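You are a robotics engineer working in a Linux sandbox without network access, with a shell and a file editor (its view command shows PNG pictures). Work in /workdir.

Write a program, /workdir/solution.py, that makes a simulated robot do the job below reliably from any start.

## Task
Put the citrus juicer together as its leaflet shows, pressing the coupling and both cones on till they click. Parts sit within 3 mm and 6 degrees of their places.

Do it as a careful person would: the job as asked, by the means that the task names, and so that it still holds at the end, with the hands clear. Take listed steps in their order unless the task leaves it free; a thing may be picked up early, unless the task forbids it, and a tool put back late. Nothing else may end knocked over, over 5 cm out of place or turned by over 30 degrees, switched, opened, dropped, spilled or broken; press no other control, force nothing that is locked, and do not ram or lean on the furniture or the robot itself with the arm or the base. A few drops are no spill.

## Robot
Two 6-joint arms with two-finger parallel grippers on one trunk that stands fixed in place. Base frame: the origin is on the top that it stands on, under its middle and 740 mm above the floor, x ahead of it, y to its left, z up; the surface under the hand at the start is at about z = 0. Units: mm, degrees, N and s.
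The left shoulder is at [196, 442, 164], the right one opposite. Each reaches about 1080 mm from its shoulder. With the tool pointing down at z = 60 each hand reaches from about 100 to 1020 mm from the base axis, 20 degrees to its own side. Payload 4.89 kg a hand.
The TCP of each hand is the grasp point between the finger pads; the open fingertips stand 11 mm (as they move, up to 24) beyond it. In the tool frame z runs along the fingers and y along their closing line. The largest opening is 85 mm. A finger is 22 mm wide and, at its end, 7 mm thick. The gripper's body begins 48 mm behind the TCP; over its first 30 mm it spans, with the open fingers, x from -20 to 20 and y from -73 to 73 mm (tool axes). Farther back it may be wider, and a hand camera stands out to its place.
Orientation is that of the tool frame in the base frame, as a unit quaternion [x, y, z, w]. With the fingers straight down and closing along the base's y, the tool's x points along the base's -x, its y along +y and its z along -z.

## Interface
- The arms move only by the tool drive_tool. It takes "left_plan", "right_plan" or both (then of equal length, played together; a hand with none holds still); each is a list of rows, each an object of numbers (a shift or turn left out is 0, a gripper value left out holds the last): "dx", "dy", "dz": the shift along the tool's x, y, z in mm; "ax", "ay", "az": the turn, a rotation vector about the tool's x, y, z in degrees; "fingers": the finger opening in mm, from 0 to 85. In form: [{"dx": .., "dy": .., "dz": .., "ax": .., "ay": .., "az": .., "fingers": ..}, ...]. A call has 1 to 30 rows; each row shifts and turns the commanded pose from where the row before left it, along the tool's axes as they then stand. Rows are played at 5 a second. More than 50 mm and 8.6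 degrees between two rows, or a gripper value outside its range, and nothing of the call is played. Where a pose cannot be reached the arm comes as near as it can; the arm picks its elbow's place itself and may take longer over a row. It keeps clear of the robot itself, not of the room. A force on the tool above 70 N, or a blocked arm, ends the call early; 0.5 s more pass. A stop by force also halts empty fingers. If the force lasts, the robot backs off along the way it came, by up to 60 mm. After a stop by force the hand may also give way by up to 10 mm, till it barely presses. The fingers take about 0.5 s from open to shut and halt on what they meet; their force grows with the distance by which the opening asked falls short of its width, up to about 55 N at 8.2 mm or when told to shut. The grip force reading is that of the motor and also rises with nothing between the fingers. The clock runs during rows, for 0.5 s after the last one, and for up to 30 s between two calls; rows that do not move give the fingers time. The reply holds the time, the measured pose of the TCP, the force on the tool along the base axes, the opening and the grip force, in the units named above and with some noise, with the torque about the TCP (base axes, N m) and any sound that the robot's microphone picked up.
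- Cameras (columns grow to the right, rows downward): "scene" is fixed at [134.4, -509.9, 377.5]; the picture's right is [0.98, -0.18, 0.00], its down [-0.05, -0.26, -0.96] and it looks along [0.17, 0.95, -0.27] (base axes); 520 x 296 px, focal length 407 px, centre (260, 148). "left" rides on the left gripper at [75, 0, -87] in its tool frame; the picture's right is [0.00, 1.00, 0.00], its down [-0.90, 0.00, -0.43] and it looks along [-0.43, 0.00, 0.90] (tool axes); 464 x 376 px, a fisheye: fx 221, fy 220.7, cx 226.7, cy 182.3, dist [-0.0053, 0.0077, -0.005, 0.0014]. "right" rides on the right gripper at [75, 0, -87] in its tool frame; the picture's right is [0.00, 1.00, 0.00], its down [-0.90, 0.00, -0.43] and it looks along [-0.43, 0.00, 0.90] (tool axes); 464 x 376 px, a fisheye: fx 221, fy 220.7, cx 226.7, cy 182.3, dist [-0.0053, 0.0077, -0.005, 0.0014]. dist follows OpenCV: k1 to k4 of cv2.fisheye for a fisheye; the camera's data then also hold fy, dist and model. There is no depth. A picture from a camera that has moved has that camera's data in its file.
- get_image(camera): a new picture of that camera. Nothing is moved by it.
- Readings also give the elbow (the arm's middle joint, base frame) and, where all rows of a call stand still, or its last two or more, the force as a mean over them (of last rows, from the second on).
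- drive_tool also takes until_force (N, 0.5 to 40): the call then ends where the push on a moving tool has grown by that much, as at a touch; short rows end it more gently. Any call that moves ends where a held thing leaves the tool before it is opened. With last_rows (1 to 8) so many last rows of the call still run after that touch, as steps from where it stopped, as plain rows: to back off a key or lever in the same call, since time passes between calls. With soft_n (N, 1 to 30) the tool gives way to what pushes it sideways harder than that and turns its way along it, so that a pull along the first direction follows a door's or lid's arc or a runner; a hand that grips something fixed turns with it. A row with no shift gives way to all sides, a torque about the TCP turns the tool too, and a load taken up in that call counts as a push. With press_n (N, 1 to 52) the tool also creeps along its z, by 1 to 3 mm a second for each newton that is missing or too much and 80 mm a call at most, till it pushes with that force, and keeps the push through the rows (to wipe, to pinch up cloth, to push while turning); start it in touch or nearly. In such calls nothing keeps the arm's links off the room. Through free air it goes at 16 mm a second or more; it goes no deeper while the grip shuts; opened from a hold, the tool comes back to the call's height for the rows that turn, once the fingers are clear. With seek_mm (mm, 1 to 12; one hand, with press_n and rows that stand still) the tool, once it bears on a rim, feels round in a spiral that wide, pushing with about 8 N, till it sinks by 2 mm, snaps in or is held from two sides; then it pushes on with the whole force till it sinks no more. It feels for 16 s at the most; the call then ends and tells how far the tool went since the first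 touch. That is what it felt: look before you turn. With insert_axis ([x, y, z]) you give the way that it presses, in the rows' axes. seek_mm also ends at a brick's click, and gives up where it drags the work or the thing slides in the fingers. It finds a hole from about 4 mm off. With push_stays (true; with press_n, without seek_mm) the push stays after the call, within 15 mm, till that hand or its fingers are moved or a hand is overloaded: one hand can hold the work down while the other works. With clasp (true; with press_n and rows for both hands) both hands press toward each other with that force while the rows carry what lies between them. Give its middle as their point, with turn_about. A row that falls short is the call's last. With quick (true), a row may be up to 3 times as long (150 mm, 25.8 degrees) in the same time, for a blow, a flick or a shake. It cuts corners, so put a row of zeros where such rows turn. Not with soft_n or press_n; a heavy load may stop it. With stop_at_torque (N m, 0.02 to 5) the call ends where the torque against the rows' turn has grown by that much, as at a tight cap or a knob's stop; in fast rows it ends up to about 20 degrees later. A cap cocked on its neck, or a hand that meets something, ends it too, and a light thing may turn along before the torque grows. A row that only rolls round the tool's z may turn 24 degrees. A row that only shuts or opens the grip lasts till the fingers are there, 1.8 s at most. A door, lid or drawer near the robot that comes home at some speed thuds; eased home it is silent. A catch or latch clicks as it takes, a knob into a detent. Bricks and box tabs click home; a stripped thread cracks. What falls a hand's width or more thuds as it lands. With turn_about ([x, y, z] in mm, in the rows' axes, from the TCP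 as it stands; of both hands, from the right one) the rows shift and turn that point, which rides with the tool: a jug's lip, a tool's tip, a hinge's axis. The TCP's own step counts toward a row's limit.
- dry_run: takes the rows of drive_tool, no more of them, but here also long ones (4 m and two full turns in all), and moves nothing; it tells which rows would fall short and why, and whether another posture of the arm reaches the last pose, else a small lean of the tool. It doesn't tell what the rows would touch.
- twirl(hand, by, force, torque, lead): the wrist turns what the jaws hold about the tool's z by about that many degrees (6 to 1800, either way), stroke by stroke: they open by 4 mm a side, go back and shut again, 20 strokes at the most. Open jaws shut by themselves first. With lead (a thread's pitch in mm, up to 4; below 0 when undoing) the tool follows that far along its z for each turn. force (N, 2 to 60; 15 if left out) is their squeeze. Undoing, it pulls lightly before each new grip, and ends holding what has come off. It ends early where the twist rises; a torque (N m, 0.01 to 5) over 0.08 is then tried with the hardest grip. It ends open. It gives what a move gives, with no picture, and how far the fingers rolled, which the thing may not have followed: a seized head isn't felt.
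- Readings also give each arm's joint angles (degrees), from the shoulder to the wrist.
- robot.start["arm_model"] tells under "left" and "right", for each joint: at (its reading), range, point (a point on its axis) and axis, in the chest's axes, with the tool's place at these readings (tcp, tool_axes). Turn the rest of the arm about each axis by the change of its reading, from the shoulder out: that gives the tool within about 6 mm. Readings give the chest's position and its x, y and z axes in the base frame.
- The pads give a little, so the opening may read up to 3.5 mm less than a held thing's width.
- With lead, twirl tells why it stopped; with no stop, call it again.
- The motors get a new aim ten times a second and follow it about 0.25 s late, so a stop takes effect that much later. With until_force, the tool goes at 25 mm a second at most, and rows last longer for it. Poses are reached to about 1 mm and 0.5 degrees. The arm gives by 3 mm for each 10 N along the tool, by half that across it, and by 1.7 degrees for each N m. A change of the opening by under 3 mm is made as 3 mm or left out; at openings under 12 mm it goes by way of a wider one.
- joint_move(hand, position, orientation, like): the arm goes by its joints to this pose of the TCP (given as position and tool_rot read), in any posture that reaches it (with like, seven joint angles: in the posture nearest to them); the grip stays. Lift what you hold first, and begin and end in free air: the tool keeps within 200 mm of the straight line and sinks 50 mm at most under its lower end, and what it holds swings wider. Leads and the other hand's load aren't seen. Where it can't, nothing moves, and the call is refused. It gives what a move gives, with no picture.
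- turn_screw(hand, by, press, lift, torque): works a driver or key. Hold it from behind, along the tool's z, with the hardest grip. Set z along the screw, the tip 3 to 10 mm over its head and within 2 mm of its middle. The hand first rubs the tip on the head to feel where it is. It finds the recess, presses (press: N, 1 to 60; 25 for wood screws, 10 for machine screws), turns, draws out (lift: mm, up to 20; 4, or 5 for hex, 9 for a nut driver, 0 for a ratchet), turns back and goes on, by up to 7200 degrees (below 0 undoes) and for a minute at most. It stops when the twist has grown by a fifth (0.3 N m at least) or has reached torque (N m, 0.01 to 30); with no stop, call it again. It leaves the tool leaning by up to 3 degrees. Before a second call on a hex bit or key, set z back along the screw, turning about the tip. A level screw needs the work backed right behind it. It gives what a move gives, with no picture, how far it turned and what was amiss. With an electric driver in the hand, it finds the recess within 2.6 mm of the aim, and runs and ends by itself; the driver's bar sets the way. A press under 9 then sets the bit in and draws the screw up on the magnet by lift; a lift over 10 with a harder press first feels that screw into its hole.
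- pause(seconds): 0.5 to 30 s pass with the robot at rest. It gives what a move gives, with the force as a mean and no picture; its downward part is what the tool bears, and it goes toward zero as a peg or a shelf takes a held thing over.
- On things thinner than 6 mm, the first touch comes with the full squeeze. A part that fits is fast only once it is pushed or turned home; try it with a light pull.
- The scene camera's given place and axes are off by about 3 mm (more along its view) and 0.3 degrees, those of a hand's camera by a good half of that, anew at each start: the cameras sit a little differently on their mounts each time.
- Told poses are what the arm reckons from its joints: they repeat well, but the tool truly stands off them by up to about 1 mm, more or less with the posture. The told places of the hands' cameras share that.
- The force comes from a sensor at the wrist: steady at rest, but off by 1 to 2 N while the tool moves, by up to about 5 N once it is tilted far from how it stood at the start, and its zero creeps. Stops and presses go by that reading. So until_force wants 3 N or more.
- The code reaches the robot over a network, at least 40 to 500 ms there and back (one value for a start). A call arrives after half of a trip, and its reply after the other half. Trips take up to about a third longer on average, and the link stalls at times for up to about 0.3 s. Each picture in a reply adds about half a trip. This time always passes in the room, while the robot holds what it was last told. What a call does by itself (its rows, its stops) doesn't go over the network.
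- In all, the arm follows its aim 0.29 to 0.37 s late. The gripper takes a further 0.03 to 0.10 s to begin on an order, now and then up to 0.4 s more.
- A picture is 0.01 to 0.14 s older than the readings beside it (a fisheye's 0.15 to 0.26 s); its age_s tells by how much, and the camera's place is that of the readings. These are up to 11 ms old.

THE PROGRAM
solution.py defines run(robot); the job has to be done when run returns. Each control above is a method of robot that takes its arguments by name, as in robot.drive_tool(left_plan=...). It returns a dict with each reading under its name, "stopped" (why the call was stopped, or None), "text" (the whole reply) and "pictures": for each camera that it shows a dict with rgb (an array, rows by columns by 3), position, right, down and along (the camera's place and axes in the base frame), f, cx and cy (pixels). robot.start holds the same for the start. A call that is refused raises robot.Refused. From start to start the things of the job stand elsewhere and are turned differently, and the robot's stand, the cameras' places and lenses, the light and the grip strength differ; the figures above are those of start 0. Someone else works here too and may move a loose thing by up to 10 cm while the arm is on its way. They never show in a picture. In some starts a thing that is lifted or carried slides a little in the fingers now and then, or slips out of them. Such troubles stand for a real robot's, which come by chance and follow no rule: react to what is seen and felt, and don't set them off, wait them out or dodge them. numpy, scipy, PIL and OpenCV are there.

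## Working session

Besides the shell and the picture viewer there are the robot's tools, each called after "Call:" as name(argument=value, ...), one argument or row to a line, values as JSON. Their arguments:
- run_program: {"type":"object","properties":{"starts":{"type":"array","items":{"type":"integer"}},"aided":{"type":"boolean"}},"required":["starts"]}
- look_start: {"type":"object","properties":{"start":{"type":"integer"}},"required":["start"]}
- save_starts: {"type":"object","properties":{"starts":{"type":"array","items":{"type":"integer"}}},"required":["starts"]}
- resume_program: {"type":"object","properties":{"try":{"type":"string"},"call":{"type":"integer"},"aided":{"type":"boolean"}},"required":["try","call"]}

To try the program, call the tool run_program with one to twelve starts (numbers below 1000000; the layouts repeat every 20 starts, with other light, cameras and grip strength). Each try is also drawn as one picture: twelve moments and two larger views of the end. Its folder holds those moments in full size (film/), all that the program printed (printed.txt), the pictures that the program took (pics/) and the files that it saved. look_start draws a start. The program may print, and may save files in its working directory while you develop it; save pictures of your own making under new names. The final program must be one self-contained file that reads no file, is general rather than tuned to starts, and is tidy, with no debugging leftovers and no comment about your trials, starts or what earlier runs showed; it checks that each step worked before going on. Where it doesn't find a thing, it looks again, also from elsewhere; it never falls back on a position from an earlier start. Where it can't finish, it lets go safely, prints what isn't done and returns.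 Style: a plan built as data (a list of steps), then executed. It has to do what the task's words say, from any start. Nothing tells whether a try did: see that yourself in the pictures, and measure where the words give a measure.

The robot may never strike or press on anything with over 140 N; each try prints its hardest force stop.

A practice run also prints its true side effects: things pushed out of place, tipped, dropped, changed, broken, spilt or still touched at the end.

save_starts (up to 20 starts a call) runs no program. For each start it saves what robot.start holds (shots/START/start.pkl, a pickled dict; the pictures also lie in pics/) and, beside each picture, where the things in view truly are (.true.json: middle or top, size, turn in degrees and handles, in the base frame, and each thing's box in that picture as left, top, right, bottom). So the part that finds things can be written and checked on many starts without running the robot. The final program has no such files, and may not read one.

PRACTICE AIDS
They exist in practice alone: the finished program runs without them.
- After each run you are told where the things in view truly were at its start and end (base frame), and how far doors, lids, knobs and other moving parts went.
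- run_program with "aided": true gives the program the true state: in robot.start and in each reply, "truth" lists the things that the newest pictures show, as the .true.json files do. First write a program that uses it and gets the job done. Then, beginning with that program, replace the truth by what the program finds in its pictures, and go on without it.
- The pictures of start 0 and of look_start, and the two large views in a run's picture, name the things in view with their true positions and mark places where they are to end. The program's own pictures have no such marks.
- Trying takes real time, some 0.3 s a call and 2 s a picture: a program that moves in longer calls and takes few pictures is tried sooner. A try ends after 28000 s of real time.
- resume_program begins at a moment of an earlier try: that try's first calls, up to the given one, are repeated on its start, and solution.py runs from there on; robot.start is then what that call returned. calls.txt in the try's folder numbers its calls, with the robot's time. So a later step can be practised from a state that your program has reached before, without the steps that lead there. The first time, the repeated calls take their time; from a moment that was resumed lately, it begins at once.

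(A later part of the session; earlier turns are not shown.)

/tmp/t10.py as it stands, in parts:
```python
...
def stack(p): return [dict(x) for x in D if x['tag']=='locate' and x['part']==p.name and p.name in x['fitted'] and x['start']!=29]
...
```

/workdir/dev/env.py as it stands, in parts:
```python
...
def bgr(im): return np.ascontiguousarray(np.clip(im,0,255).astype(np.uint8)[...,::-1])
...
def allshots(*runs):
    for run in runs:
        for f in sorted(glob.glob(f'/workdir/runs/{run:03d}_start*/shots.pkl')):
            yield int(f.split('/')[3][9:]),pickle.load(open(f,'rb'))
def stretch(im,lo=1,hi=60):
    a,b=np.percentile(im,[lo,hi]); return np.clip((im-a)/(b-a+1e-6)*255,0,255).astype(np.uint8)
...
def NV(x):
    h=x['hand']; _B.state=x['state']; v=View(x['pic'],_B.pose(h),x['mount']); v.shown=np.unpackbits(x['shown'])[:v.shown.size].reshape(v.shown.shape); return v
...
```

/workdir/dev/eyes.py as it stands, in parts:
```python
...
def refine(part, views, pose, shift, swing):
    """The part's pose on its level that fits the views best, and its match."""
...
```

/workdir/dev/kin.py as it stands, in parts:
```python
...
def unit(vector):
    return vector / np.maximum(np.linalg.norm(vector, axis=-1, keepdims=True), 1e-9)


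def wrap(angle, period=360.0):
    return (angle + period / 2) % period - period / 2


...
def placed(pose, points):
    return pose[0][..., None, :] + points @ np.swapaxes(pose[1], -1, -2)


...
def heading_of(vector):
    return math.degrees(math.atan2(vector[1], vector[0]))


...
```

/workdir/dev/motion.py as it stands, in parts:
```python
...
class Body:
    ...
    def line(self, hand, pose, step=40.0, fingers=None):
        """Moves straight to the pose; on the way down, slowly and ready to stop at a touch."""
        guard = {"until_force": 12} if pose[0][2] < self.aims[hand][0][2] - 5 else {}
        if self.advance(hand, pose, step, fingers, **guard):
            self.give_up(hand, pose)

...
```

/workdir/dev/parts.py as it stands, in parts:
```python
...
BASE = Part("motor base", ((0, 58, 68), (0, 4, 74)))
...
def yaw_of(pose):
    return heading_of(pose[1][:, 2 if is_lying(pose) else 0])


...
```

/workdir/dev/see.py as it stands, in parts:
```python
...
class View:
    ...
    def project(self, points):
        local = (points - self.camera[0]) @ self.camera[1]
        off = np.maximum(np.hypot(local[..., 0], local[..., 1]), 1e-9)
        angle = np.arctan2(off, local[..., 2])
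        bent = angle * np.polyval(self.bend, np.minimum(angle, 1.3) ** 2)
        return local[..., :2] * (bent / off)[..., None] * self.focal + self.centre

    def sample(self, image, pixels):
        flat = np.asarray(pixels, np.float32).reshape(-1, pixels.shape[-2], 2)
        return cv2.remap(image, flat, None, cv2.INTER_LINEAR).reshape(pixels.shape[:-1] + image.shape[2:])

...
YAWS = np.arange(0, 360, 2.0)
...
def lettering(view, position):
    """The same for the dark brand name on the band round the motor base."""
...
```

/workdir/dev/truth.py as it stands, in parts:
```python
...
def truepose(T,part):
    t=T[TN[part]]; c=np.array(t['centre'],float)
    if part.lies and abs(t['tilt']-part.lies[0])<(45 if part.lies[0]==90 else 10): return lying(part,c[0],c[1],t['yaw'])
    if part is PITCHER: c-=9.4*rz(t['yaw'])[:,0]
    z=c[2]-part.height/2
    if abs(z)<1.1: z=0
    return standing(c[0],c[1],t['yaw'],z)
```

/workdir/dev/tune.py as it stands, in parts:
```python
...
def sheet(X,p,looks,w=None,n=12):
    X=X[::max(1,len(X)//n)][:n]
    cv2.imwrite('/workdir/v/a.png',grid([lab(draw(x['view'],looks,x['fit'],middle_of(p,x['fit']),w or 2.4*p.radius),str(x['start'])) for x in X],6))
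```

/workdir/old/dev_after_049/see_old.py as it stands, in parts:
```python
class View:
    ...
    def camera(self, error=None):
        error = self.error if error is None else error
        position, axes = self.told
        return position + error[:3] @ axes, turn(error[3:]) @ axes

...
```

```bash
cd /workdir && cat dev/parts.py; cat mk.sh; ls dev; cat dev/ends.py; cat dev/env.py
```

```text
@dataclass(frozen=True)
class Part:
    name: str
    posts: tuple            # (offset along its x, radius, height) of the cylinders that enclose it
    seat: float = 0.0       # height of its foot in the finished juicer
    entry: float = 0.0      # height of its foot where it first meets the parts below
    entered: float = 0.0    # how far short of its seat it is at the most, once it has found its way in
    width: float = 0.0      # across the place where it is gripped
    grip_at: float = 0.0    # height of the fingers' lowest corner on it
    leans: tuple = (0,)     # how far the tool may lean on it
    bears: float = 9.0      # the push that it takes without shifting in the fingers
    click_at: tuple = ()    # finger opening and height at which it is pressed home
    lies: tuple = ()        # its tilt and the height of its middle when it has fallen over
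    rights: tuple = ()      # tilts from which it rocks back onto its foot

    @property
    def radius(self):
        return max(abs(offset) + radius for offset, radius, _ in self.posts)

    @property
    def height(self):
        return max(height for *_, height in self.posts)

    @property
    def size(self):
        return max(self.radius, self.height / 2)


BASE = Part("motor base", ((0, 58, 68), (0, 4, 74)))
HOLDER = Part("spindle holder", ((-10, 29, 18), (10, 29, 18)))
COUPLING = Part("drive coupling", ((0, 11, 30),), 62, 74, 10, 22, 8, (0, 15, 30, 45), 45, (8, 30), (90, 11))
SPINDLE = Part("drive spindle", ((0, 6.5, 54),), 76, 92, 9, 13, 22, (0, 10, 20, 30, 40, 50), lies=(90, 6.5))
PITCHER = Part("juice pitcher", ((0, 58, 60), (76, 14, 56), (-62, 9, 60)), 62, 92, 20, 30, 22, (0, 8, 16, 24))
BASKET = Part("pulp basket", ((0, 63, 26),), 106, 116, 6.5, 22, 2.8, (0, 6, 12, 18), lies=(180, 13), rights=(84,))
RING = Part("pulp control ring", ((0, 45, 3), (38, 10, 23)), 109, 114, 3.2, 6, 15, (0, 10, 20, 30, 40), 3.5, (), (166, 3), (82,))
LIME = Part("lime cone", ((0, 22, 18), (0, 15, 34)), 116, 130, 10, 36, 3, (0, 10, 20, 30, 38, 45), 20, (12, 31), (115, 15), (30, 42))
LEMON = Part("lemon cone", ((0, 28, 26), (0, 20, 46)), 119, 135, 11, 56, 3, (0, 10, 20, 30, 38, 45), 20, (16, 42), (122, 20), (25, 38))
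COVER = Part("dust cover", ((0, 58, 32), (0, 45, 48), (0, 11, 64)), 124, 132, 5, 21, 52, (0, 10, 20, 30, 40))

ORDER = (BASE, COUPLING, SPINDLE, PITCHER, BASKET, RING, LIME, LEMON, COVER)
BULKY = ORDER[ORDER.index(PITCHER):]
# The part whose turn a part takes on in the juicer, and the turn after which it sits the same.
KEYS = {SPINDLE: (COUPLING, 60), PITCHER: (BASE, 360), RING: (PITCHER, 360)}
# What the fingers can meet on top of the juicer: inner radius, outer radius and height of each part's rings.
RELIEF = {BASE: ((-9, 50, 62), (50, 58, 68), (-9, 4, 74)), COUPLING: ((-9, 11, 92),), SPINDLE: ((-9, 5, 130),),
          PITCHER: ((54, 59, 122), (-9, 15, 102)), BASKET: ((-9, 55, 109), (55, 63, 132)), RING: ((-9, 45, 112),),
          LIME: ((-9, 20, 128), (-9, 10, 150)), LEMON: ((-9, 27, 140), (-9, 16, 165))}
# The handle and the tab: how far out and how deep down the fingers straddle them, and their width.
LEVERS = {PITCHER: (80, 42, 8), RING: (40, 17, 20)}
FINGER_HALF = 11.0
HOLDER_FLOOR = 4.0


def standing(x, y, yaw=0.0, height=0.0):
    return np.array([x, y, height], float), rz(yaw)


def lying(part, x, y, yaw):
    """A part that has fallen over, with its middle at x, y and its top facing yaw."""
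    tilt, height = part.lies
    axes = rz(yaw) @ ry(tilt) @ rz(180)
    return np.array([x, y, height]) - part.height / 2 * axes[:, 2], axes


def tilted(part, x, y, yaw, tilt):
    """A part on the edge of its foot, from where it comes to stand at x, y."""
    edge = np.array([part.posts[0][1], 0.0, 0.0])
    return compose(standing(x, y, yaw), (edge - ry(tilt) @ edge, ry(tilt) @ rz(180)))


def end_for_end(part):
    return part.height * UP, np.diag([1.0, -1.0, -1.0])


def is_lying(pose):
    return -0.985 < pose[1][2, 2] < 0.7


def is_toppled(part, pose):
    return bool(part.rights) and pose[1][2, 2] < (-0.5 if part is BASKET else 0.7)


def yaw_of(pose):
    return heading_of(pose[1][:, 2 if is_lying(pose) else 0])


def middle_of(part, pose):
    return pose[0] + part.height / 2 * pose[1][:, 2]


def is_seated(part, pose):
    return abs(pose[0][2] - part.seat) < 0.01


def is_perched(part, pose):
    """Whether the part rests on or against something that isn't its seat."""
    return middle_of(part, pose)[2] > (55 if part.radius < 50 else part.height / 2 + 2) and not is_seated(part, pose)


def way_in(part, pose):
    """The side from which the fingers come at the part."""
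    return pose[1][:, 2] * (-1 if is_toppled(part, pose) else 1) if part is BASKET else UP


def untwisted(pose):
    """The pose of a round part with its y level."""
    axis = pose[1][:, 2]
    return pose[0], rz(heading_of(axis)) @ ry(math.degrees(math.acos(np.clip(axis[2], -1, 1)))) @ rz(180)


def posts_of(part, pose):
    slant = math.hypot(*pose[1][2, :2])
    if part.lies and is_lying(pose):
        top = max(pose[0][2] + part.radius * slant, middle_of(part, pose)[2] + part.lies[1])
        return [(*(pose[0] + share * part.height * pose[1][:, 2])[:2], part.radius + 3, top) for share in (0.2, 0.5, 0.8)]
    foot = middle_of(part, pose)[2] - part.height / 2
    return [(*(pose[0] + pose[1] @ [offset, 0, height / 2])[:2], radius + slant * height / 2, foot + height + slant * (abs(offset) + radius))
            for offset, radius, height in part.posts]


def balls_of(part):
    balls = []
    for offset, radius, height in part.posts:
        size = min(radius, max(height / 2, 14))
        for level in np.linspace(min(size, height / 2), max(height - size, height / 2), 1 + (height > 2.2 * size)):
            balls += [(*point, 1.15 * size) for point in circle(radius - size, level, 10 if radius > size else 1) + [offset, 0, 0]]
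    return np.array(balls)


def tool_on(point, azimuth, lean, gap):
    """The tool pose whose finger ends straddle the upright through point and come down to its height."""
    axes = rz(azimuth) @ ry(lean) @ DOWN
    inset = FINGER_HALF * max(0.0, 1 - abs(lean) / 45)
    on_pad = [-np.sign(lean) * (FINGER_HALF - inset), 0, tip_reach(gap)]
    return point + UP * inset * math.sin(math.radians(abs(lean))) - axes @ on_pad, axes


class Grasps(NamedTuple):
    tools: tuple            # tool poses in the part's frame
    prices: np.ndarray
    width: float
    seats: bool             # whether the part can be fitted or stood up in this grasp, or only be moved
    play: float = 14.0

    @property
    def opening(self):
        return self.width + self.play

    def only(self, index):
        return self._replace(tools=pick_out(self.tools, index), prices=self.prices[index])


def upright_grasps(point, azimuths, leans, width, seats, aside=0.0):
    """Grasps from above at the point, or so far to either side of it along the fingers' closing line."""
    choices = list(itertools.product(sorted({*leans, *np.negative(leans)}), azimuths, {aside, -aside}))
    return Grasps(stacked([tool_on(point + side * rz(azimuth)[:, 1], azimuth, lean, width) for lean, azimuth, side in choices]),
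                  np.array([12 * abs(lean) / max(leans) + (lean < 0) for lean, *_ in choices]), width, seats)


def from_below(part, grasps):
    return grasps._replace(tools=compose(end_for_end(part), grasps.tools))


def side_grasps(part, height, tilts, seats):
    """Grasps round a lying part; tilted toward its top, they let the hand stand it up."""
    tools, width = [], 2 * part.radius
    for tilt in tilts:
        depth = min((part.radius - 1 - FINGER_HALF * abs(math.sin(math.radians(tilt)))) / math.cos(math.radians(tilt)), 8)
        for flip in (0, 180):
            axes = ry(90 - tilt) @ DOWN @ rz(flip)
            tools.append((height * UP - axes[:, 2] * (tip_reach(width) - depth), axes))
    return Grasps(stacked(tools), np.abs(np.repeat(tilts, 2) - tilts[0]) / 3, width, seats)


def grasps_of(part, pose):
    if is_toppled(part, pose) and part is RING:
        return [from_below(part, upright_grasps((x, 0, part.height - 6), (0, 180), leans, 35, seats, 27))
                for x, leans, seats in ((-4, (62, 66, 70), True), (0, (25, 35, 45), False))]
    if is_toppled(part, pose) and part is BASKET:
        by_hole = upright_grasps((0, 0, part.height - 5), range(0, 360, 30), (48, 52, 56), 43, True, 29.5)
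        return [from_below(part, by_hole._replace(play=9))]
    if is_toppled(part, pose):
        return [side_grasps(part, 7, (10, 20, 0, 30, -10, -25, -35, -45, -55), True)]
    if part in (COUPLING, SPINDLE) and is_lying(pose):
        ends = upright_grasps((0, 0, 2), (90, 270), (0, 10, 20, 30, 40, 48), part.height, False)
        height = 16 if part is COUPLING else 26
        return [side_grasps(part, height, (45, 38, 52, 31, 59), True), side_grasps(part, height, (0, 15, -15, 30, -30, 45, -45), False),
                ends._replace(tools=compose(inverse(lying(part, 0, 0, 0)), ends.tools), prices=ends.prices + 5)]
    if part is RING:
        return [upright_grasps((38, 0, 15), (90, 270), part.leans, part.width, True),
                upright_grasps((38, 0, 7), (90, 270), part.leans, part.width, False),
                upright_grasps((38, 0, 7), (0, 180), part.leans, 20, False)]
    azimuths = range(15, 360, 30) if part is SPINDLE else range(0, 360, 15)
    around = upright_grasps((0, 0, part.grip_at), azimuths, part.leans, part.width, True)
    if part is BASKET and is_perched(part, pose):
        by_rim = upright_grasps((0, 0, 19), range(0, 360, 15), (0, 15, 30, 45, 55), 4.5, False, 61)
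        by_hub = upright_grasps((0, 0, part.grip_at), azimuths, (0, 6), part.width, True)
        return [by_rim, by_hub] if pose[1][2, 2] > 0.85 else [by_rim]
    if pose[1][2, 2] < 0:
        return [from_below(part, around._replace(seats=False))]
    return [around]
#!/bin/bash
cd /workdir; CORE="dev/kin.py dev/motion.py dev/parts.py dev/plan.py dev/see.py dev/eyes.py dev/job.py"
if [ "$1" = final ]; then cat $CORE > solution.py; else cat $CORE dev/truth.py dev/aid.py ${1:-dev/exp.py} > solution.py; fi
python3 -c "import ast;ast.parse(open('solution.py').read())"; wc -l solution.py
aid.py
brief.py
cal8.pkl
cal8b.pkl
ed.py
ends.py
env.py
exp.py
exp_dry.py
exp_lean.py
exp_look.py
exp_nudge.py
exp_perch.py
exp_ring.py
exp_ring2.py
exp_survey.py
exp_tmp.py
exp_topple.py
exp_twist.py
eyes.py
geo.py
inhand.py
job.py
kin.py
lg.py
lib0.py
looks.py
mech.py
motion.py
moves.py
parts.py
pick.py
plan.py
pz.sh
reach.py
see.py
see_old.py
sheet.py
show.py
slips.py
truth.py
tune.py
und.py
why.py
yaws.py
exec(open('/workdir/dev/env.py').read())
for run in map(int,sys.argv[1:]):
  for s,S in allshots(run):
    L=open(f'/workdir/runs/{run:03d}_start{s}/log.txt').read()
    if 'DONE' not in L: continue
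    T=S[-1]['truth']; P={p:truepose(T,p) for p in ORDER}; b=P[BASE]
    d=lambda p,q:math.dist(P[p][0][:2],P[q][0][:2])
    print(run,'%4d'%s,'to base:',*['%s %.1f'%(p.name.split()[-2 if p in(LIME,LEMON) else -1][:4],d(p,BASE)) for p in (PITCHER,BASKET,RING,LEMON,COVER)],'| parent: b %.1f r %.1f c %.1f'%(d(BASKET,PITCHER),d(RING,BASKET),d(COVER,BASKET)),
      '| yaw p-b %d r-p %d r-b %d'%(wrap(yaw_of(P[PITCHER])-yaw_of(b)),wrap(yaw_of(P[RING])-yaw_of(P[PITCHER])),wrap(yaw_of(P[RING])-yaw_of(b))),'tilts',[T[TN[p]]['tilt'] for p in ORDER[1:]])
import sys,pickle,glob,json,time
sys.path.insert(0,'/workdir/dev')
from sheet import *
for f in ('kin','motion','parts','plan','see','eyes','job'): exec(open(f'/workdir/dev/{f}.py').read())
def shots(run,start='*'): return pickle.load(open(glob.glob(f'/workdir/runs/{run:03d}_start{start}/shots.pkl')[0],'rb'))
def bgr(im): return np.ascontiguousarray(np.clip(im,0,255).astype(np.uint8)[...,::-1])
def survey(s):
    f=[g for g in glob.glob(f'/workdir/runs/*_start{s}/shots.pkl') if 9<=int(g.split('/')[3][:3])<=11][0]
    return pickle.load(open(f,'rb'))
_start=pickle.load(open('/workdir/shots/0/start.pkl','rb'))
class _R: start=_start
_B=Body(_R)
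MOUNT=np.array([75.,0,-87])
np.set_printoptions(suppress=True,linewidth=170)
def mkview(sh,err=np.zeros(3),fingers=True):
    h=sh['hand']; _B.state=sh['state']
    v=View(sh['pic'],_B.pose(h),MOUNT+err)
    if fingers:
        for b in finger_bodies(_B.gap(h)): v.hide(placed(v.tool,b))
        balls=joined(_B.shape(h)[:5]+_B.shape(_B.other(h))+[(MAST[None,:,:3],MAST[:,3])])
        v.hide_balls(balls[0][0],balls[1])
    return v
def draw(v,looks,pose,c=None,w=100,px=300,gain=1.0):
    c=pose[0] if c is None else c
    d=unit(c-v.camera[0]); u=unit(v.camera[1][:,0]-d*(v.camera[1][:,0]@d)); t=np.cross(d,u); D=np.linalg.norm(c-v.camera[0])
    g=(np.indices((px,px))[::-1]+.5)*w/px-w/2
    pix=v.project(c+g[0][...,None]*u+g[1][...,None]*t)
    im=bgr(v.sample(v.rgb,pix)*gain); im[v.sample(v.shown,pix)==0,0]=200
    for body,tint in looks:
        P=placed(pose,outline((v.camera[0]-pose[0])@pose[1],body))-v.camera[0]
        for p in np.stack([P@u,P@t],-1)/(P@d)[:,None]*D*px/w+px/2-.5: cv2.circle(im,tuple(np.round(p*16).astype(int)),10,(255,0,255),-1,cv2.LINE_AA,4)
    return im
exec(open('/workdir/dev/truth.py').read())
def allshots(*runs):
    for run in runs:
        for f in sorted(glob.glob(f'/workdir/runs/{run:03d}_start*/shots.pkl')):
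            yield int(f.split('/')[3][9:]),pickle.load(open(f,'rb'))
def stretch(im,lo=1,hi=60):
    a,b=np.percentile(im,[lo,hi]); return np.clip((im-a)/(b-a+1e-6)*255,0,255).astype(np.uint8)
PARTS={p.name:p for p in TN}
def calib(S):
    out={}
    for h in HANDS:
        V=[mkview(x,fingers=False) for x in S if x['tag']=='survey' and x['hand']==h][:1]
        p,sc=fit(V,PADS,V[0].tool,np.c_[np.diag([6,6,7]),np.zeros((3,3))]); out[h]=-compose(inverse(V[0].tool),p)[0]
    return out
def dataset(*runs):
    for run in runs:
        try: C=pickle.load(open(f'/tmp/calib{run}.pkl','rb'))
        except Exception: C={}
        for s,S in allshots(run):
            if s not in C: C[s]=calib(S); pickle.dump(C,open(f'/tmp/calib{run}.pkl','wb'))
            for x in S: x['err']=C[s][x['hand']]; x['start']=s; x['run']=run
            yield s,S
def V(x): return mkview(x,x['err'])
def slides(pose,r): return np.c_[r*pose[1][:2],np.zeros((2,3))]

def NV(x):
    h=x['hand']; _B.state=x['state']; v=View(x['pic'],_B.pose(h),x['mount']); v.shown=np.unpackbits(x['shown'])[:v.shown.size].reshape(v.shown.shape); return v
is_upright=lambda p:p[1][2,2]>0.9
```

```bash
cd /workdir && cat dev/aid.py | head -120; grep -n -iE "base|align|straighten" runs/050_start409/log.txt | cut -c1-170 | head -50
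```

```text
# ---------------- development logging (not part of the final program)
import pickle,sys,traceback,time as _time
class Dev(Job):
    def __init__(s,robot):
        super().__init__(robot); s.T={}; s.shots=[]; s.seen=set(); s.truth(robot.start); s.depth=0; s.stack=[]
    def say(s,*a): print('%4.0f'%s.state['time_s'],' '*s.depth,*a)
    def truth(s,r):
        s.seen={t['name'] for t in r.get('truth') or []}
        for t in r.get('truth') or []: s.T[t['name']]=t
    def listen(s,r):
        if r.get('heard'): s.say('heard',r['heard'])
        if r.get('stopped') and 'as much as was asked' not in r['stopped']: s.say('STOPPED',r['stopped'][:170])
        if r.get('pictures'): s.truth(r)
        if 'out of reach' in r['text'] and 'time_s' in r: s.say('FELLSHORT',[l[-70:] for l in r['text'].split('\n') if 'out of reach' in l])
        return super().listen(r)
    def look(s,h):
        v=super().look(h)
        s.shots.append(dict(tag=' '.join(s.stack),hand=h,pic=s.latest[h][0],mount=s.mounts[h],shown=np.packbits(v.shown),truth=dict(s.T),seen=s.seen,fitted=[p.name for p in s.fitted],
            where={p.name:q for p,q in s.where.items()},held=s.held and (s.held[1].name,s.held[2].tools),state={k:v for k,v in s.state.items() if k not in('pictures','truth','text')}))
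        s.say('look',len(s.shots)-1,h[0],v.camera[0].round())
        return v
    def err(s,part):
        q=s.where.get(part)
        if q is None: return ''
        m=middle_of(part,q); out='at %s yaw %.0f%s'%(m.round(1),yaw_of(q),' lying' if is_lying(q) else '')
        if TN[part] in s.seen:
            t=truepose(s.T,part); d=m-middle_of(part,t); a=wrap(yaw_of(q)-yaw_of(t))
            out+=' ERR %s yaw %.0f tilt %s'%(d.round(1),a,s.T[TN[part]]['tilt'])
        return out
    def follow(s,h,poses,fingers=None,**o):
        r=super().follow(h,poses,fingers,**o)
        if s.stack and s.stack[-1].split(':')[0] in('push','tap_about','wiggle','sink'): s.say('.',s.pose(h)[0].round(1),s.force(h),s.gap(h))
        return r
    def grip(s,h,g):
        super().grip(h,g); s.say('grip',h[0],g,'->',s.gap(h),s.pose(h)[0].round(1),s.force(h))
    def route(s,h,*a):
        r=super().route(h,*a)
        if r is None: s.say('NOROUTE',h,np.round(a[0]),np.round(a[1]),s.margins(h,[a[0],a[1]],s.gap(h),s.loads[h]).round().tolist(),'other',s.joints(s.other(h)))
        return r
    def in_reach(s,*a):
        r=super().in_reach(*a)
        if not r: s.say('OUT OF REACH')
        return r
    def choose(s,part):
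        c=super().choose(part); t=compose(s.where[part],c.grasp.tools)
        s.say('choose',c.hand,'seat' if c.to_seat else 'stage %s'%c.goal[0].round(),'lean %.0f'%math.degrees(math.acos(min(1,-t[1][2,2]))),'w',c.grasp.width); return c
def _wrap(name,after=None):
    f=getattr(Job,name)
    def g(s,*a,**k):
        part=next((x for x in a if isinstance(x,Part)),None) or (s.held and name in('insert','put_back','set_down') and s.held.part) or None
        if not after: s.say(name,part.name if part else '')
        s.stack.append(name+(':'+part.name.split()[-2 if part in (LIME,LEMON) else -1] if part else '')); s.depth+=1
        try: r=f(s,*a,**k)
        finally: s.stack.pop(); s.depth-=1
        if after: s.say(name,part.name if part else '',after(s,part,r,a))
        return r
    setattr(Dev,name,g)
for n in 'nudge fit gather pick insert press_home put_back set_down retrieve search check_seat push wiggle tap_about examine align straighten'.split(): _wrap(n)
_scores=[]
_fit=fit
def fit(*a,**k):
    r=_fit(*a,**k); _scores.append(round(float(r[1]),2)); return r
_rf=refine_freely
Dev.free=0
def refine_freely(*a):
    r=_rf(*a); Dev.free=round(max(Dev.free,float(r[1])),2); return r
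_fp=Job.find_perched
def _fp2(s,part): Dev.free=0; return _fp(s,part)
Job.find_perched=_fp2
_wrap('track',lambda s,p,r,a:f'{r} {_scores[-1]} '+s.err(p))
_wrap('find',lambda s,p,r,a:f'{r} '+s.err(p))
_wrap('find_perched',lambda s,p,r,a:f'{r} {_scores[-1:]} {s.free} '+s.err(p)+' z-axis %s'%s.where[p][1][:,2].round(2)+' TRUE %s %s'%(s.T[TN[p]]['centre'],s.T[TN[p]]['tilt']))
_wrap('place_basket',lambda s,p,r,a:f'{r} span {a[2]} n {len(a[0])} tilt %.0f '%math.degrees(math.acos(np.clip(s.where[BASKET][1][2,2],-1,1)))+'at %s TRUE %s %s'%(middle_of(BASKET,s.where[BASKET]).round(),s.T[TN[BASKET]]['centre'],s.T[TN[BASKET]]['tilt']))
_wrap('orient_anew',lambda s,p,r,a:s.err(p))
_wrap('orient',lambda s,p,r,a:f'{r} '+s.err(p))
_wrap('read_coupling',lambda s,p,r,a:f'{_scores[-3:]} {COUPLING in s.oriented} '+s.err(COUPLING))
_wrap('calibrate',lambda s,p,r,a:f'{_scores[-1]} {s.mounts[a[0]].round(1)}')
_wrap('slide',lambda s,p,r,a:'%.1f'%r)
_wrap('sink',lambda s,p,r,a:'short %.1f'%r)
_wrap('inspect',lambda s,p,r,a:'' if r else 'NO VANTAGE')
_wrap('survey',lambda s,p,r,a:f'wall {s.room.wall} leaflet {s.room.leaflet}')
_wrap('make_room',lambda s,p,r,a:'' if r else 'NO ROOM')
_say=Dev.say
Dev.say=lambda s,*a:None if a[0] in('make_room','inspect') and not a[-1] else _say(s,*a)
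def devrun(robot,body):
    out=sys.stdout; sys.stdout=open('log.txt','w',buffering=1); np.set_printoptions(suppress=True,linewidth=200)
    job=Dev(robot); t0=_time.process_time()
    try: body(job); print('DONE')
    except Trouble as e: print('TROUBLE',e)
    except Exception: print(traceback.format_exc())
    finally:
        print('cpu %.0f'%(_time.process_time()-t0)); pickle.dump(job.shots,open('shots.pkl','wb')); sys.stdout=out
def whole(job):
    try:
        for _,step,*a in PLAN: getattr(job,step.__name__)(*a)
    finally: job.stand_clear()
12:  44   find motor base True at [354.2 535.3  37. ] yaw 0 ERR [-0.8 -1.7  0. ] yaw -37 tilt 0
23:  61    track motor base True 0.27 at [354.2 535.3  37. ] yaw 38 ERR [-0.8 -1.7 -0. ] yaw 1 tilt 0
24:  61   orient motor base None at [354.2 535.3  37. ] yaw 38 ERR [-0.8 -1.7 -0. ] yaw 1 tilt 0
39: 121    track motor base True 0.66 at [353.5 537.3  37. ] yaw 38 ERR [-1.5  0.3 -0. ] yaw 1 tilt 0
86: 206    track motor base True 0.69 at [355.3 536.6  37. ] yaw 38 ERR [ 0.3 -0.4 -0. ] yaw 1 tilt 0
92: 225    track motor base True 0.66 at [355.5 536.4  37. ] yaw 38 ERR [ 0.5 -0.6 -0. ] yaw 1 tilt 0
95: 225    orient motor base None at [355.5 536.4  37. ] yaw 38 ERR [ 0.5 -0.6 -0. ] yaw 1 tilt 0
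114: 281    track motor base True 0.57 at [355.5 537.   37. ] yaw 38 ERR [ 0.5  0.  -0. ] yaw 1 tilt 0
127: 310  align juice pitcher
133: 315   orient motor base None at [355.5 537.   37. ] yaw 38 ERR [ 0.5  0.  -0. ] yaw 1 tilt 0
177: 430    track motor base True 0.49 at [354.6 536.4  37. ] yaw 38 ERR [-0.4 -0.6 -0. ] yaw 1 tilt 0
184: 451  align juice pitcher
190: 456   orient motor base None at [354.6 536.4  37. ] yaw 38 ERR [-0.4  0.4 -0. ] yaw 1 tilt 0
223: 522  align pulp control ring
307: 662  align juice pitcher
315: 671   orient motor base None at [354.6 536.4  37. ] yaw 38 ERR [-0.4  0.4 -0. ] yaw 1 tilt 0
316: 671  align pulp control ring
```

```bash
cd /workdir && sed -n '96,135p;184,192p;307,325p' runs/050_start409/log.txt | cut -c1-170; for d in runs/0{45,46,48,50}_start*; do echo -n "${d##*/}: "; grep -E "orient motor base" $d/log.txt | grep -oE "yaw -?[0-9]+ tilt" | awk '{print $2}' | uniq | tr '\n' ' '; echo -n " | pitcher "; grep -E "orient_anew juice" $d/log.txt | grep -oE "yaw -?[0-9]+ tilt" | awk '{print $2}' | tr '\n' ' ';  echo -n " | ring "; grep -E "orient_anew pulp c" $d/log.txt | grep -oE "yaw -?[0-9]+ tilt" | awk '{print $2}' | tr '\n' ' '; echo; done
```

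```text
 238      look 19 l [241. 724. 186.]
 238     track juice pitcher True 0.35 at [132.5 800.9  30. ] yaw 116 ERR [-0.9  2.5  0. ] yaw -60 tilt 0
 242      look 20 l [172. 669. 201.]
 242     track juice pitcher True 0.39 at [133.6 801.3  30. ] yaw -152 ERR [0.2 2.9 0. ] yaw 32 tilt 0
 247      look 21 l [ 59. 696. 178.]
 247     track juice pitcher True 0.39 at [135.1 800.3  30. ] yaw 151 ERR [1.7 1.9 0. ] yaw -25 tilt 0
 253      look 22 l [ -3. 799. 205.]
 253     track juice pitcher True 0.49 at [134.8 798.9  30. ] yaw 176 ERR [1.5 0.6 0. ] yaw 0 tilt 0
 253    orient juice pitcher None at [134.8 798.9  30. ] yaw 176 ERR [1.5 0.6 0. ] yaw 0 tilt 0
 253    choose left seat lean 0 w 30
 256    grip l 44.0 -> 44.4 [ 70.4 820.3 116.8] [-0.9 -0.1 -0.2]
 259    look 23 l [ 66. 767. 224.]
 259    track juice pitcher True 0.48 at [134.4 799.1  30. ] yaw 176 ERR [ 1.1  0.8 -0. ] yaw 0 tilt 0
 263    look 24 l [ 66. 767. 180.]
 263    track juice pitcher True 0.46 at [134.6 799.3  30. ] yaw 177 ERR [ 1.3  1.  -0. ] yaw 1 tilt 0
 270    grip l 0 -> 30.0 [134.2 799.6  45.3] [ 0.1  0.  -0.4]
 273   insert juice pitcher
 281     look 25 l [350. 532. 232.]
 281    track motor base True 0.57 at [355.5 537.   37. ] yaw 38 ERR [ 0.5  0.  -0. ] yaw 1 tilt 0
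 295     . [356.  537.6 111.4] [ 0.  -0.9 -1.1] 30.0
 295     push 
 296      . [356.1 537.6 111.2] [-0.1 -1.3  1.6] 30.0
 297      . [356.1 537.5 110.8] [-0.9 -2.2  3.8] 30.0
 298      . [356.2 537.2 109.1] [-1.7 -1.7  4.3] 30.0
 300      . [356.6 537.6 109. ] [-2.4 -0.8  8.1] 30.0
 301      . [356.6 537.2 109.4] [-0.3 -0.3 -1.6] 30.0
 301    sink  short 2.3
 302    grip l 38 -> 38.9 [356.6 537.3 109.6] [-0.1 -0.3 -0.5]
 304   check_seat juice pitcher
 310     look 26 l [363. 540. 283.]
 310    track juice pitcher True 0.3 at [355.8 536.8  92. ] yaw 41 ERR [-0.1 -0.   0. ] yaw -0 tilt 0
 310  align juice pitcher
 310    orient juice pitcher None at [355.8 536.8  92. ] yaw 41 ERR [-0.1 -0.   0. ] yaw -0 tilt 0
 315     look 27 l [412. 665. 240.]
 315    track juice pitcher True 0.26 at [355.  535.2  92. ] yaw 41 ERR [-0.9 -1.6  0. ] yaw 0 tilt 0
 315    orient juice pitcher None at [355.  535.2  92. ] yaw 41 ERR [-0.9 -1.6  0. ] yaw 0 tilt 0
 315   orient_anew juice pitcher at [355.  535.2  92. ] yaw 41 ERR [-0.9 -1.6  0. ] yaw 0 tilt 0
 315   orient motor base None at [355.5 537.   37. ] yaw 38 ERR [ 0.5  0.  -0. ] yaw 1 tilt 0
 315  fit pulp basket
 315   pick pulp basket
 451  align juice pitcher
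 451    orient juice pitcher None at [355.  535.2  92. ] yaw 41 ERR [-0.  -1.5  0. ] yaw -1 tilt 0
 456     look 43 l [395. 658. 255.]
 456    track juice pitcher True 0.54 at [355.  535.2  92. ] yaw 40 ERR [-0.  -1.5  0. ] yaw -2 tilt 0
 456    orient juice pitcher None at [355.  535.2  92. ] yaw 40 ERR [-0.  -1.5  0. ] yaw -2 tilt 0
 456   orient_anew juice pitcher at [355.  535.2  92. ] yaw 40 ERR [-0.  -1.5  0. ] yaw -2 tilt 0
 456   orient motor base None at [354.6 536.4  37. ] yaw 38 ERR [-0.4  0.4 -0. ] yaw 1 tilt 0
 456  fit pulp control ring
 456   pick pulp control ring
 662  align juice pitcher
 662    orient juice pitcher None at [355.  535.2  92. ] yaw 40 ERR [-0.  -1.5  0. ] yaw -2 tilt 0
 667     look 57 l [418. 656. 249.]
 667    track juice pitcher True 0.45 at [355.  535.2  92. ] yaw 40 ERR [-0.  -1.5  0. ] yaw -2 tilt 0
 671     look 58 l [343. 646. 264.]
 671    track juice pitcher True 0.41 at [355.  535.2  92. ] yaw 40 ERR [-0.  -1.5  0. ] yaw -2 tilt 0
 671    orient juice pitcher None at [355.  535.2  92. ] yaw 40 ERR [-0.  -1.5  0. ] yaw -2 tilt 0
 671   orient_anew juice pitcher at [355.  535.2  92. ] yaw 40 ERR [-0.  -1.5  0. ] yaw -2 tilt 0
 671   orient motor base None at [354.6 536.4  37. ] yaw 38 ERR [-0.4  0.4 -0. ] yaw 1 tilt 0
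 671  align pulp control ring
 671    orient pulp control ring None at [354.9 537.5 120.5] yaw 40 ERR [ 0.9  0.5 -0.5] yaw 0 tilt 0
 676     look 59 l [344. 536. 305.]
 676    track pulp control ring True 0.63 at [354.9 537.1 120.5] yaw 41 ERR [ 0.9  0.1 -0.5] yaw 1 tilt 0
 676    orient pulp control ring None at [354.9 537.1 120.5] yaw 41 ERR [ 0.9  0.1 -0.5] yaw 1 tilt 0
 676   orient_anew pulp control ring at [354.9 537.1 120.5] yaw 41 ERR [ 0.9  0.1 -0.5] yaw 1 tilt 0
 676   orient juice pitcher None at [355.  535.2  92. ] yaw 40 ERR [-0.  -1.5  0. ] yaw -2 tilt 0
 676  fit dust cover
 676   pick dust cover
 676    orient dust cover None at [416. 923.  32.] yaw 0 ERR [ 0.  0. -0.] yaw 156 tilt 0
045_start321: -0  | pitcher  | ring 
045_start324: -1  | pitcher  | ring 
045_start326: -2  | pitcher  | ring 
045_start330: -0  | pitcher  | ring 
045_start333: 0  | pitcher  | ring 
045_start335: -2  | pitcher  | ring 
046_start242: 1  | pitcher 1 1 -2  | ring -0 -1 
046_start303: 0  | pitcher -0 1 -1  | ring -0 -0 
046_start359: -0  | pitcher 1 -0 0  | ring -0 -1 
046_start360: 2  | pitcher 0 1 -1  | ring -0 0 
046_start361: -0  | pitcher 0 0 -1  | ring 0 -0 
046_start362: 1  | pitcher -0 -1 -0 -0  | ring -0 -0 
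046_start363: 1  | pitcher -0 -1 -1 0 -0  | ring 0 0 
046_start364: -1  | pitcher -0 -1 -0  | ring 0 -0 
046_start365: 3  | pitcher 0 -0 -2  | ring 1 -0 
046_start366: -2  | pitcher -0 -0 -0  | ring -0 -1 
046_start367: -0  | pitcher -0 -0 -1  | ring 1 -0 
046_start368: 0  | pitcher -0 -1 -2  | ring -0 -1 
048_start1009: 1  | pitcher 2 1  | ring 5 -3 1 
048_start1010: 0  | pitcher  | ring 
048_start1011: 3  | pitcher -0 -0 -1 -1 -0  | ring 0 1 
048_start1012: -0  | pitcher -2 -0 -0  | ring -0 -0 
050_start389: 3  | pitcher -1 -1 -2 -2  | ring 1 0 
050_start390: 1  | pitcher 0 -2 -1  | ring -1 -1 
050_start391: 1  | pitcher -1 -1 0  | ring -0 -0 
050_start392: 1  | pitcher -1 -1 -2  | ring 0 -0 
050_start393: 1  | pitcher 1 -2 -1  | ring 1 -0 
050_start394: -0  | pitcher -0 -1 -1  | ring -1 0 
050_start395: -1  | pitcher -0 2 -0  | ring -0 -0 
050_start396: 2  | pitcher -1 -1 -2  | ring -0 -0 
050_start397: 1  | pitcher -0 1 -1  | ring 0 1 
050_start398: -1  | pitcher -15 0 0 1  | ring -1 0 
050_start409: 1  | pitcher 0 -2 -2  | ring 0 1 
050_start410: 1  | pitcher 0 -2 -3 -1 -1  | ring 1 1 
```

```bash
cd /workdir && cat dev/truth.py; cat > /tmp/let.py <<'E'
exec(open('/workdir/dev/env.py').read())
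rows=[]
for s,S in allshots(46,48,50):
    for i,x in enumerate(S):
        if 'orient:base' in x['tag']:
            v=NV(x); t=truepose(x['truth'],BASE)
            ang=np.arange(-50,50.01,0.25)
            band=np.stack([np.stack([57.8*np.cos(np.radians(ang-90)),57.8*np.sin(np.radians(ang-90)),np.full(len(ang),h)],-1) for h in np.arange(42,20,-0.5)])
            im=v.sample(v.rgb,v.project(placed(t,band)))
            im=bgr(stretch(im,1,95)); cv2.line(im,(200,0),(200,6),(0,0,255))
            d=(v.camera[0]-t[0])@t[1]
            cv2.putText(im,'%d az %d'%(s,wrap(heading_of(d)+90)),(0,10),0,0.35,(0,0,255)); rows.append(im)
print(len(rows))
rows=rows[:45]
while len(rows)%3: rows.append(rows[-1]*0)
cv2.imwrite('/workdir/v/a.png',np.hstack([np.vstack(rows[k::3]) for k in range(3)]))
E
python3 /tmp/let.py
```

```text
TN={BASE:'juicer motor base',HOLDER:'spindle holder',**{p:p.name for p in (COUPLING,SPINDLE,PITCHER,BASKET,RING,LIME,LEMON,COVER)}}
LOOSE=(COUPLING,SPINDLE,PITCHER,BASKET,RING,LIME,LEMON,COVER)
def truepose(T,part):
    t=T[TN[part]]; c=np.array(t['centre'],float)
    if part.lies and abs(t['tilt']-part.lies[0])<(45 if part.lies[0]==90 else 10): return lying(part,c[0],c[1],t['yaw'])
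    if part is PITCHER: c-=9.4*rz(t['yaw'])[:,0]
    z=c[2]-part.height/2
    if abs(z)<1.1: z=0
    return standing(c[0],c[1],t['yaw'],z)
66
```

View /workdir/v/a.png

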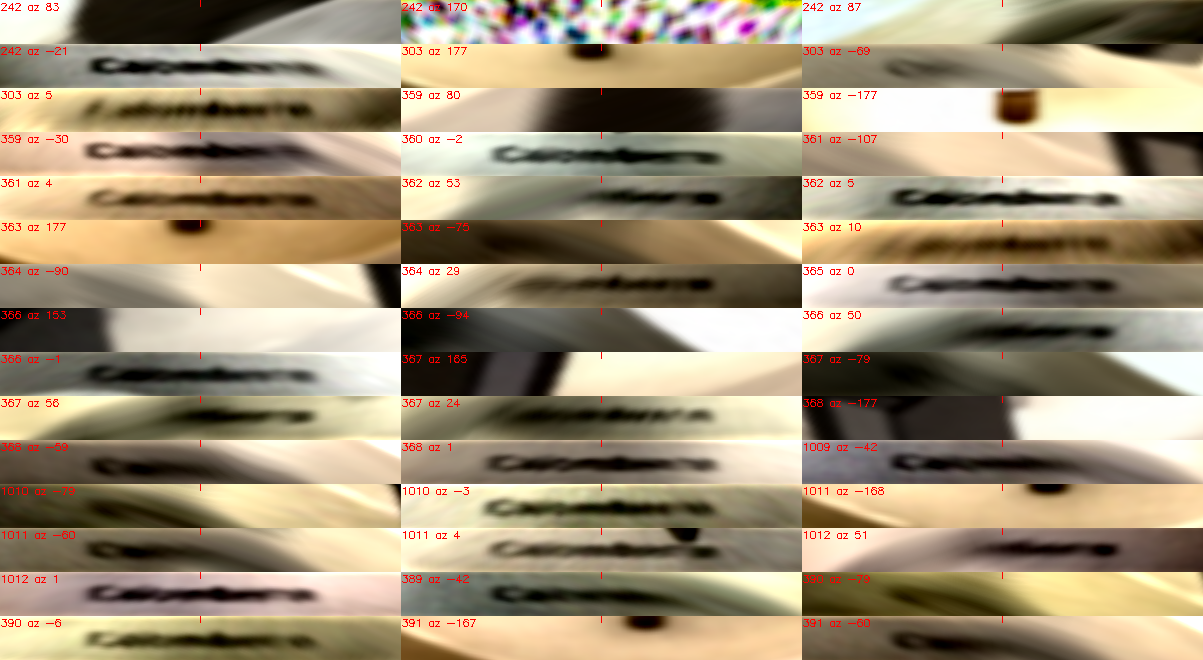

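```bash
cd /workdir && cat > /tmp/let2.py <<'E'
exec(open('/workdir/dev/env.py').read())
def peak(total,count):
    score=total/(count+20); b=score.argmax(); be,at,af=score[[b-1,b,(b+1)%len(YAWS)]]
    return YAWS[b]+(af-be)/(2*at-be-af+1e-6)
def ends(v,pose):
    ang=np.arange(-45,45.01,0.5)
    band=np.stack([np.stack([57.8*np.cos(np.radians(ang-90)),57.8*np.sin(np.radians(ang-90)),np.full(len(ang),h)],-1) for h in range(16,47)])
    light=v.sample(v.rgb,v.project(placed(pose,band))).mean(-1)+1
    dark=(1-light/ndimage.grey_closing(light,(11,1)))[11:20].max(0)
    dark=np.clip(dark/np.median(dark[np.abs(ang)<25]),0,1)
    sc=ndimage.uniform_filter1d(dark,115)
    sc=ndimage.gaussian_filter1d(sc,1)
    return ang[sc.argmax()]
R=[]
for s,S in allshots(39,40,41,42,43,44,45,46,48,50):
    for i,x in enumerate(S):
        if 'orient:base' in x['tag'] and 'mount' in x:
            v=NV(x); t=truepose(x['truth'],BASE)
            d=(v.camera[0]-t[0])@t[1]; az=wrap(heading_of(d)+90)
            if abs(az)>60: continue
            p0=x['where'][BASE.name]
            p,sc=refine(BASE,[v],p0,8,12)
            e0=wrap(peak(*lettering(v,p[0]))-yaw_of(t)); e1=wrap(peak(*lettering(v,t[0]))-yaw_of(t))
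            R.append((s,az,np.degrees(np.arcsin(unit(d-[0,0,30])[2])),np.linalg.norm(d),sc,((p[0]-t[0])@t[1])[0],((p[0]-t[0])@t[1])[1],e0,e1,ends(v,(p[0],t[1])),ends(v,t)))
R=np.array(R); print('start az elev dist score dx dy | old/fit old/true ends/fit ends/true')
print(R[np.argsort(R[:,1])].round(1))
F=R[np.abs(R[:,1])<15]; print(F[:,7:].mean(0),F[:,7:].std(0),np.abs(F[:,7:]).max(0))
E
python3 /tmp/let2.py | tail -90
```

```text
start az elev dist score dx dy | old/fit old/true ends/fit ends/true
[[ 328.   -59.6   33.1  249.     0.3   -0.8   -0.7    0.3    0.4  -18.5  -18.5]
 [ 368.   -59.1   33.2  247.3    0.4    0.    -0.5    0.5    1.8  -18.   -18.5]
 [ 394.   -56.2   31.   246.4    0.4    2.    -0.3    1.1    1.7  -15.   -13. ]
 [ 354.   -55.3   30.9  246.7    0.4    1.9   -0.4   -0.2    1.4  -10.   -11. ]
 [ 397.   -53.6   22.1  325.    -0.   -90.   -32.    41.   -59.   -45.   -11.5]
 [ 357.   -51.7   29.   257.7    0.2   -2.6   -1.9    0.8    1.2   -4.    -6. ]
 [ 357.   -48.2   31.   249.1    0.4    0.4    0.1  -10.   -10.    -8.5   -8. ]
 [ 310.   -45.4   32.3  245.7    0.4   -0.2    0.2    1.5    1.4   -5.5   -5.5]
 [1009.   -42.2   30.1  260.7    0.3    1.3    1.3    1.6    1.5    0.     0. ]
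 [ 389.   -42.    30.3  261.7    0.3    2.3    2.1    1.5    1.6   -1.5    0.5]
 [ 409.   -42.    30.3  260.4    0.3    3.2    1.8   -0.4   -0.1   -4.5   -4. ]
 [ 359.   -30.8   36.9  244.8    0.5    2.     2.    -0.4   -0.1   -0.5    0. ]
 [ 357.   -30.3   88.3  297.6    0.3    1.6    5.7  -63.   -63.    35.5  -13.5]
 [ 357.   -22.2   28.8  262.9    0.2    0.5    6.4    2.1    1.4  -10.     0.5]
 [ 242.   -21.3   31.6  245.2    0.4    1.2    0.8    0.7    2.1    0.5    1.5]
 [ 397.   -14.    28.6  244.3    0.4   -0.4    2.2    0.7   -0.2    1.    -0.5]
 [ 335.    -9.7   31.9  256.3    0.4    0.6    1.4   -0.7   -0.7   -1.    -0.5]
 [ 335.    -9.5   31.9  256.     0.4    0.9    0.8   -0.9   -0.4   -1.    -0.5]
 [ 333.    -7.8   40.9  253.5    0.5    0.1   -0.3    0.4    0.4    0.5    0.5]
 [ 333.    -7.8   40.8  252.3    0.5    0.3   -0.2    0.1    0.6    0.     0.5]
 [ 393.    -7.4   43.1  234.1    0.5   -0.1    0.4    0.9    0.7    1.     0.5]
 [ 357.    -6.4   36.4  233.1    0.2   -1.1    5.4    0.2    0.2    0.     0. ]
 [ 390.    -6.3   38.5  247.5    0.4   -0.1   -0.     0.6    0.4    0.     0. ]
 [ 357.    -3.6   39.6  254.7    0.4   -0.7   -0.6    1.3    1.     0.5    0. ]
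 [1010.    -3.4   38.4  247.6    0.4   -0.5    0.5    0.    -0.9    0.    -1. ]
 [ 360.    -3.    30.9  246.4    0.5    0.8   -0.8   -0.     1.9    0.5    1.5]
 [ 340.    -2.6   30.7  243.9    0.4    0.7   -0.8    0.9    2.     1.     2. ]
 [ 330.    -2.3   35.   236.6    0.4   -0.1    0.3   -0.6   -0.9    0.    -0.5]
 [ 330.    -2.1   35.1  237.1    0.4    0.4    1.    -0.4    0.6    0.     0.5]
 [ 330.    -1.9   35.   236.2    0.4    0.3    0.6   -0.6    0.3    0.     0. ]
 [ 410.    -1.9   39.1  247.9    0.4    0.1    1.1    0.4    0.6    0.     0. ]
 [ 326.    -1.8   25.2  239.1    0.2    1.6    2.9   -2.    -0.6   -2.    -0.5]
 [ 354.    -1.6   34.4  237.9    0.3    1.1    3.    -0.8    0.7   -1.     0.5]
 [ 366.    -1.3   29.   238.6    0.3    0.8    1.3   -1.5   -0.6   -1.     0. ]
 [ 394.    -1.    34.7  237.     0.4    0.5    1.5   -0.8    0.2   -0.5    0. ]
 [ 356.    -0.9   34.6  235.8    0.5    0.4   -0.6    0.2    0.7    0.5    1. ]
 [ 396.    -0.3   35.1  235.1    0.4    0.6    1.    -0.     0.3    0.     0.5]
 [ 365.    -0.1   30.4  260.5    0.3    1.3    3.6   -1.5   -0.3   -1.5    0. ]
 [ 352.    -0.    31.4  255.6    0.4    0.1    1.7   -0.3   -0.    -0.5    0. ]
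 [ 357.     0.    41.9  262.6    0.2   -0.1   -1.2    0.3    0.1    0.5    0. ]
 [ 310.     0.4   35.2  240.     0.3    0.    -0.1   -0.4   -0.3    0.     0. ]
 [ 391.     0.6   39.4  245.7    0.3    0.5    0.7    1.     1.     0.5    1. ]
 [ 357.     0.8   34.6  238.4    0.4    0.2    0.1   -0.3    0.2    0.     0. ]
 [ 328.     0.9   29.3  241.6    0.3   -1.2    0.9   -0.1   -1.9    0.    -1.5]
 [ 368.     1.    28.2  241.2    0.3    0.3    0.7   -0.     0.1    0.     0.5]
 [ 395.     1.4   32.1  246.7    0.3    0.9    3.7   -0.7    0.8   -1.     0.5]
 [1012.     1.6   28.5  243.3    0.4   -0.3    2.     0.4    0.2    0.5    0. ]
 [ 326.     2.1   34.7  247.3    0.3   -0.3    3.9    0.5    0.1    0.5    0. ]
 [ 326.     2.2   34.7  246.6    0.3   -0.     3.9    0.2    0.3    0.     0.5]
 [ 328.     3.    29.7  241.3    0.3   -1.5    1.8   -0.2   -2.     0.    -2. ]
 [ 311.     3.    40.   243.2    0.4   -0.2    1.1    0.6    0.4    0.5    0. ]
 [ 322.     3.6   28.   243.7    0.3   -0.6    4.3    2.     1.     1.5    1.5]
 [ 392.     3.7   28.3  243.1    0.3   -1.     4.3    2.     1.     1.5    0.5]
 [ 322.     3.7   28.3  243.3    0.3   -0.3    3.7    0.9    1.     1.     1. ]
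 [1011.     4.2   33.9  235.4    0.3   -0.8    1.8    1.6    1.6    1.5    1. ]
 [ 361.     5.    36.5  235.7    0.3    0.7    1.    -0.     0.7   -0.5    0.5]
 [ 362.     5.1   28.1  243.3    0.3   -0.2    2.8    0.7    1.     1.     1. ]
 [ 303.     6.    50.3  233.1    0.6   -0.1    1.    -1.1   -1.1   -1.    -0.5]
 [ 321.     6.4   40.6  267.4    0.4    0.2    0.3    0.4    0.6    0.5    1. ]
 [ 321.     7.1   40.8  267.     0.4    1.1   -0.2   -0.     1.5    0.5    1.5]
 [ 355.     8.6   32.5  245.9    0.4   -1.2    1.3   -0.4   -1.9    0.    -1.5]
 [ 321.     9.4   38.3  234.4    0.4    0.8    0.3   -0.1    0.7    0.     1. ]
 [ 363.    10.9   50.1  232.9    0.6   -1.    -0.1   -1.3   -2.7   -0.5   -1.5]
 [ 357.    15.9   88.4  315.5    0.2   -1.8    5.5  -63.   -63.   -45.   -45. ]
 [ 359.    18.5   39.8  231.4    0.5   -0.    -0.3   -0.6   -0.6   -0.5   -0.5]
 [ 398.    22.5   29.6  256.2    0.4   -0.5    0.4   -0.7   -1.2    0.     0. ]
 [ 358.    22.6   29.4  253.6    0.3   -0.3    1.7   -1.5   -0.9   -1.     0. ]
 [ 367.    24.8   41.1  240.9    0.4   -1.3    2.    -0.7   -1.    -0.5   -1. ]
 [ 307.    24.8   41.4  239.9    0.4   -0.3    1.5   -0.7   -0.6    0.     0. ]
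 [ 364.    29.4   44.   234.9    0.6   -1.4    1.4   -1.3   -1.6    0.    -0.5]
 [ 324.    29.7   43.4  236.4    0.6   -0.5   -0.2   -0.6   -1.4    0.5    0. ]
 [ 324.    32.    43.7  237.2    0.6   -0.4   -0.3   -1.2   -1.5    0.5    0. ]
 [ 324.    32.1   43.5  236.4    0.6   -0.5   -0.1   -1.2   -1.5    0.5    0.5]
 [ 353.    33.4   40.8  265.9    0.5   -0.4    0.5   -0.6   -0.6    0.5    0.5]
 [ 352.    36.2   43.8  191.     0.1  -56.1   51.6  127.    -0.6  -45.     2. ]
 [ 357.    38.6   41.7  256.     0.2   -2.7    5.2  120.    -0.7  -27.    12. ]
 [ 366.    50.9   31.7  248.1    0.3   -0.7    0.7   -1.4   -1.3    7.5    6. ]
 [1012.    51.6   30.8  246.3    0.4   -0.3    0.7   -1.2    0.     4.5    4.5]
 [ 326.    52.    31.1  240.6    0.4   -0.3    3.1   -3.2    0.3   -1.5   14. ]
 [ 326.    52.2   31.1  240.1    0.3   -0.5    3.2   -3.1    0.5   -1.5   14. ]
 [ 392.    52.4   30.5  247.6    0.3   -0.1    0.4   -0.2    0.6    5.     5.5]
 [ 322.    53.8   30.7  245.9    0.4    0.6    1.3   -1.2    0.6    6.     7. ]
 [ 322.    53.8   31.   246.     0.4    0.     1.2   -0.8    0.7    6.5   12. ]
 [ 362.    54.    31.1  246.5    0.4    0.3    1.3   -1.2    0.6    7.5    5. ]
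 [ 307.    54.6   26.7  249.6    0.3   -6.1    2.6   -0.4   -0.5   15.5   15. ]
 [ 359.    55.8   34.   242.2    0.5   -0.9    0.6   -0.6   -0.5    1.5    2. ]
 [ 367.    56.3   26.8  249.     0.3   -7.7    2.3    0.6   -0.4   19.    10.5]]
[0.02949044 0.17435921 0.07291667 0.17708333] [0.8481649  0.9781993  0.75684091 0.81961362] [2.00002066 2.73729888 2.         2.        ]/tmp/let2.py:10: RuntimeWarning: divide by zero encountered in divide
  dark=np.clip(dark/np.median(dark[np.abs(ang)<25]),0,1)
/tmp/let2.py:10: RuntimeWarning: invalid value encountered in divide
  dark=np.clip(dark/np.median(dark[np.abs(ang)<25]),0,1)
```

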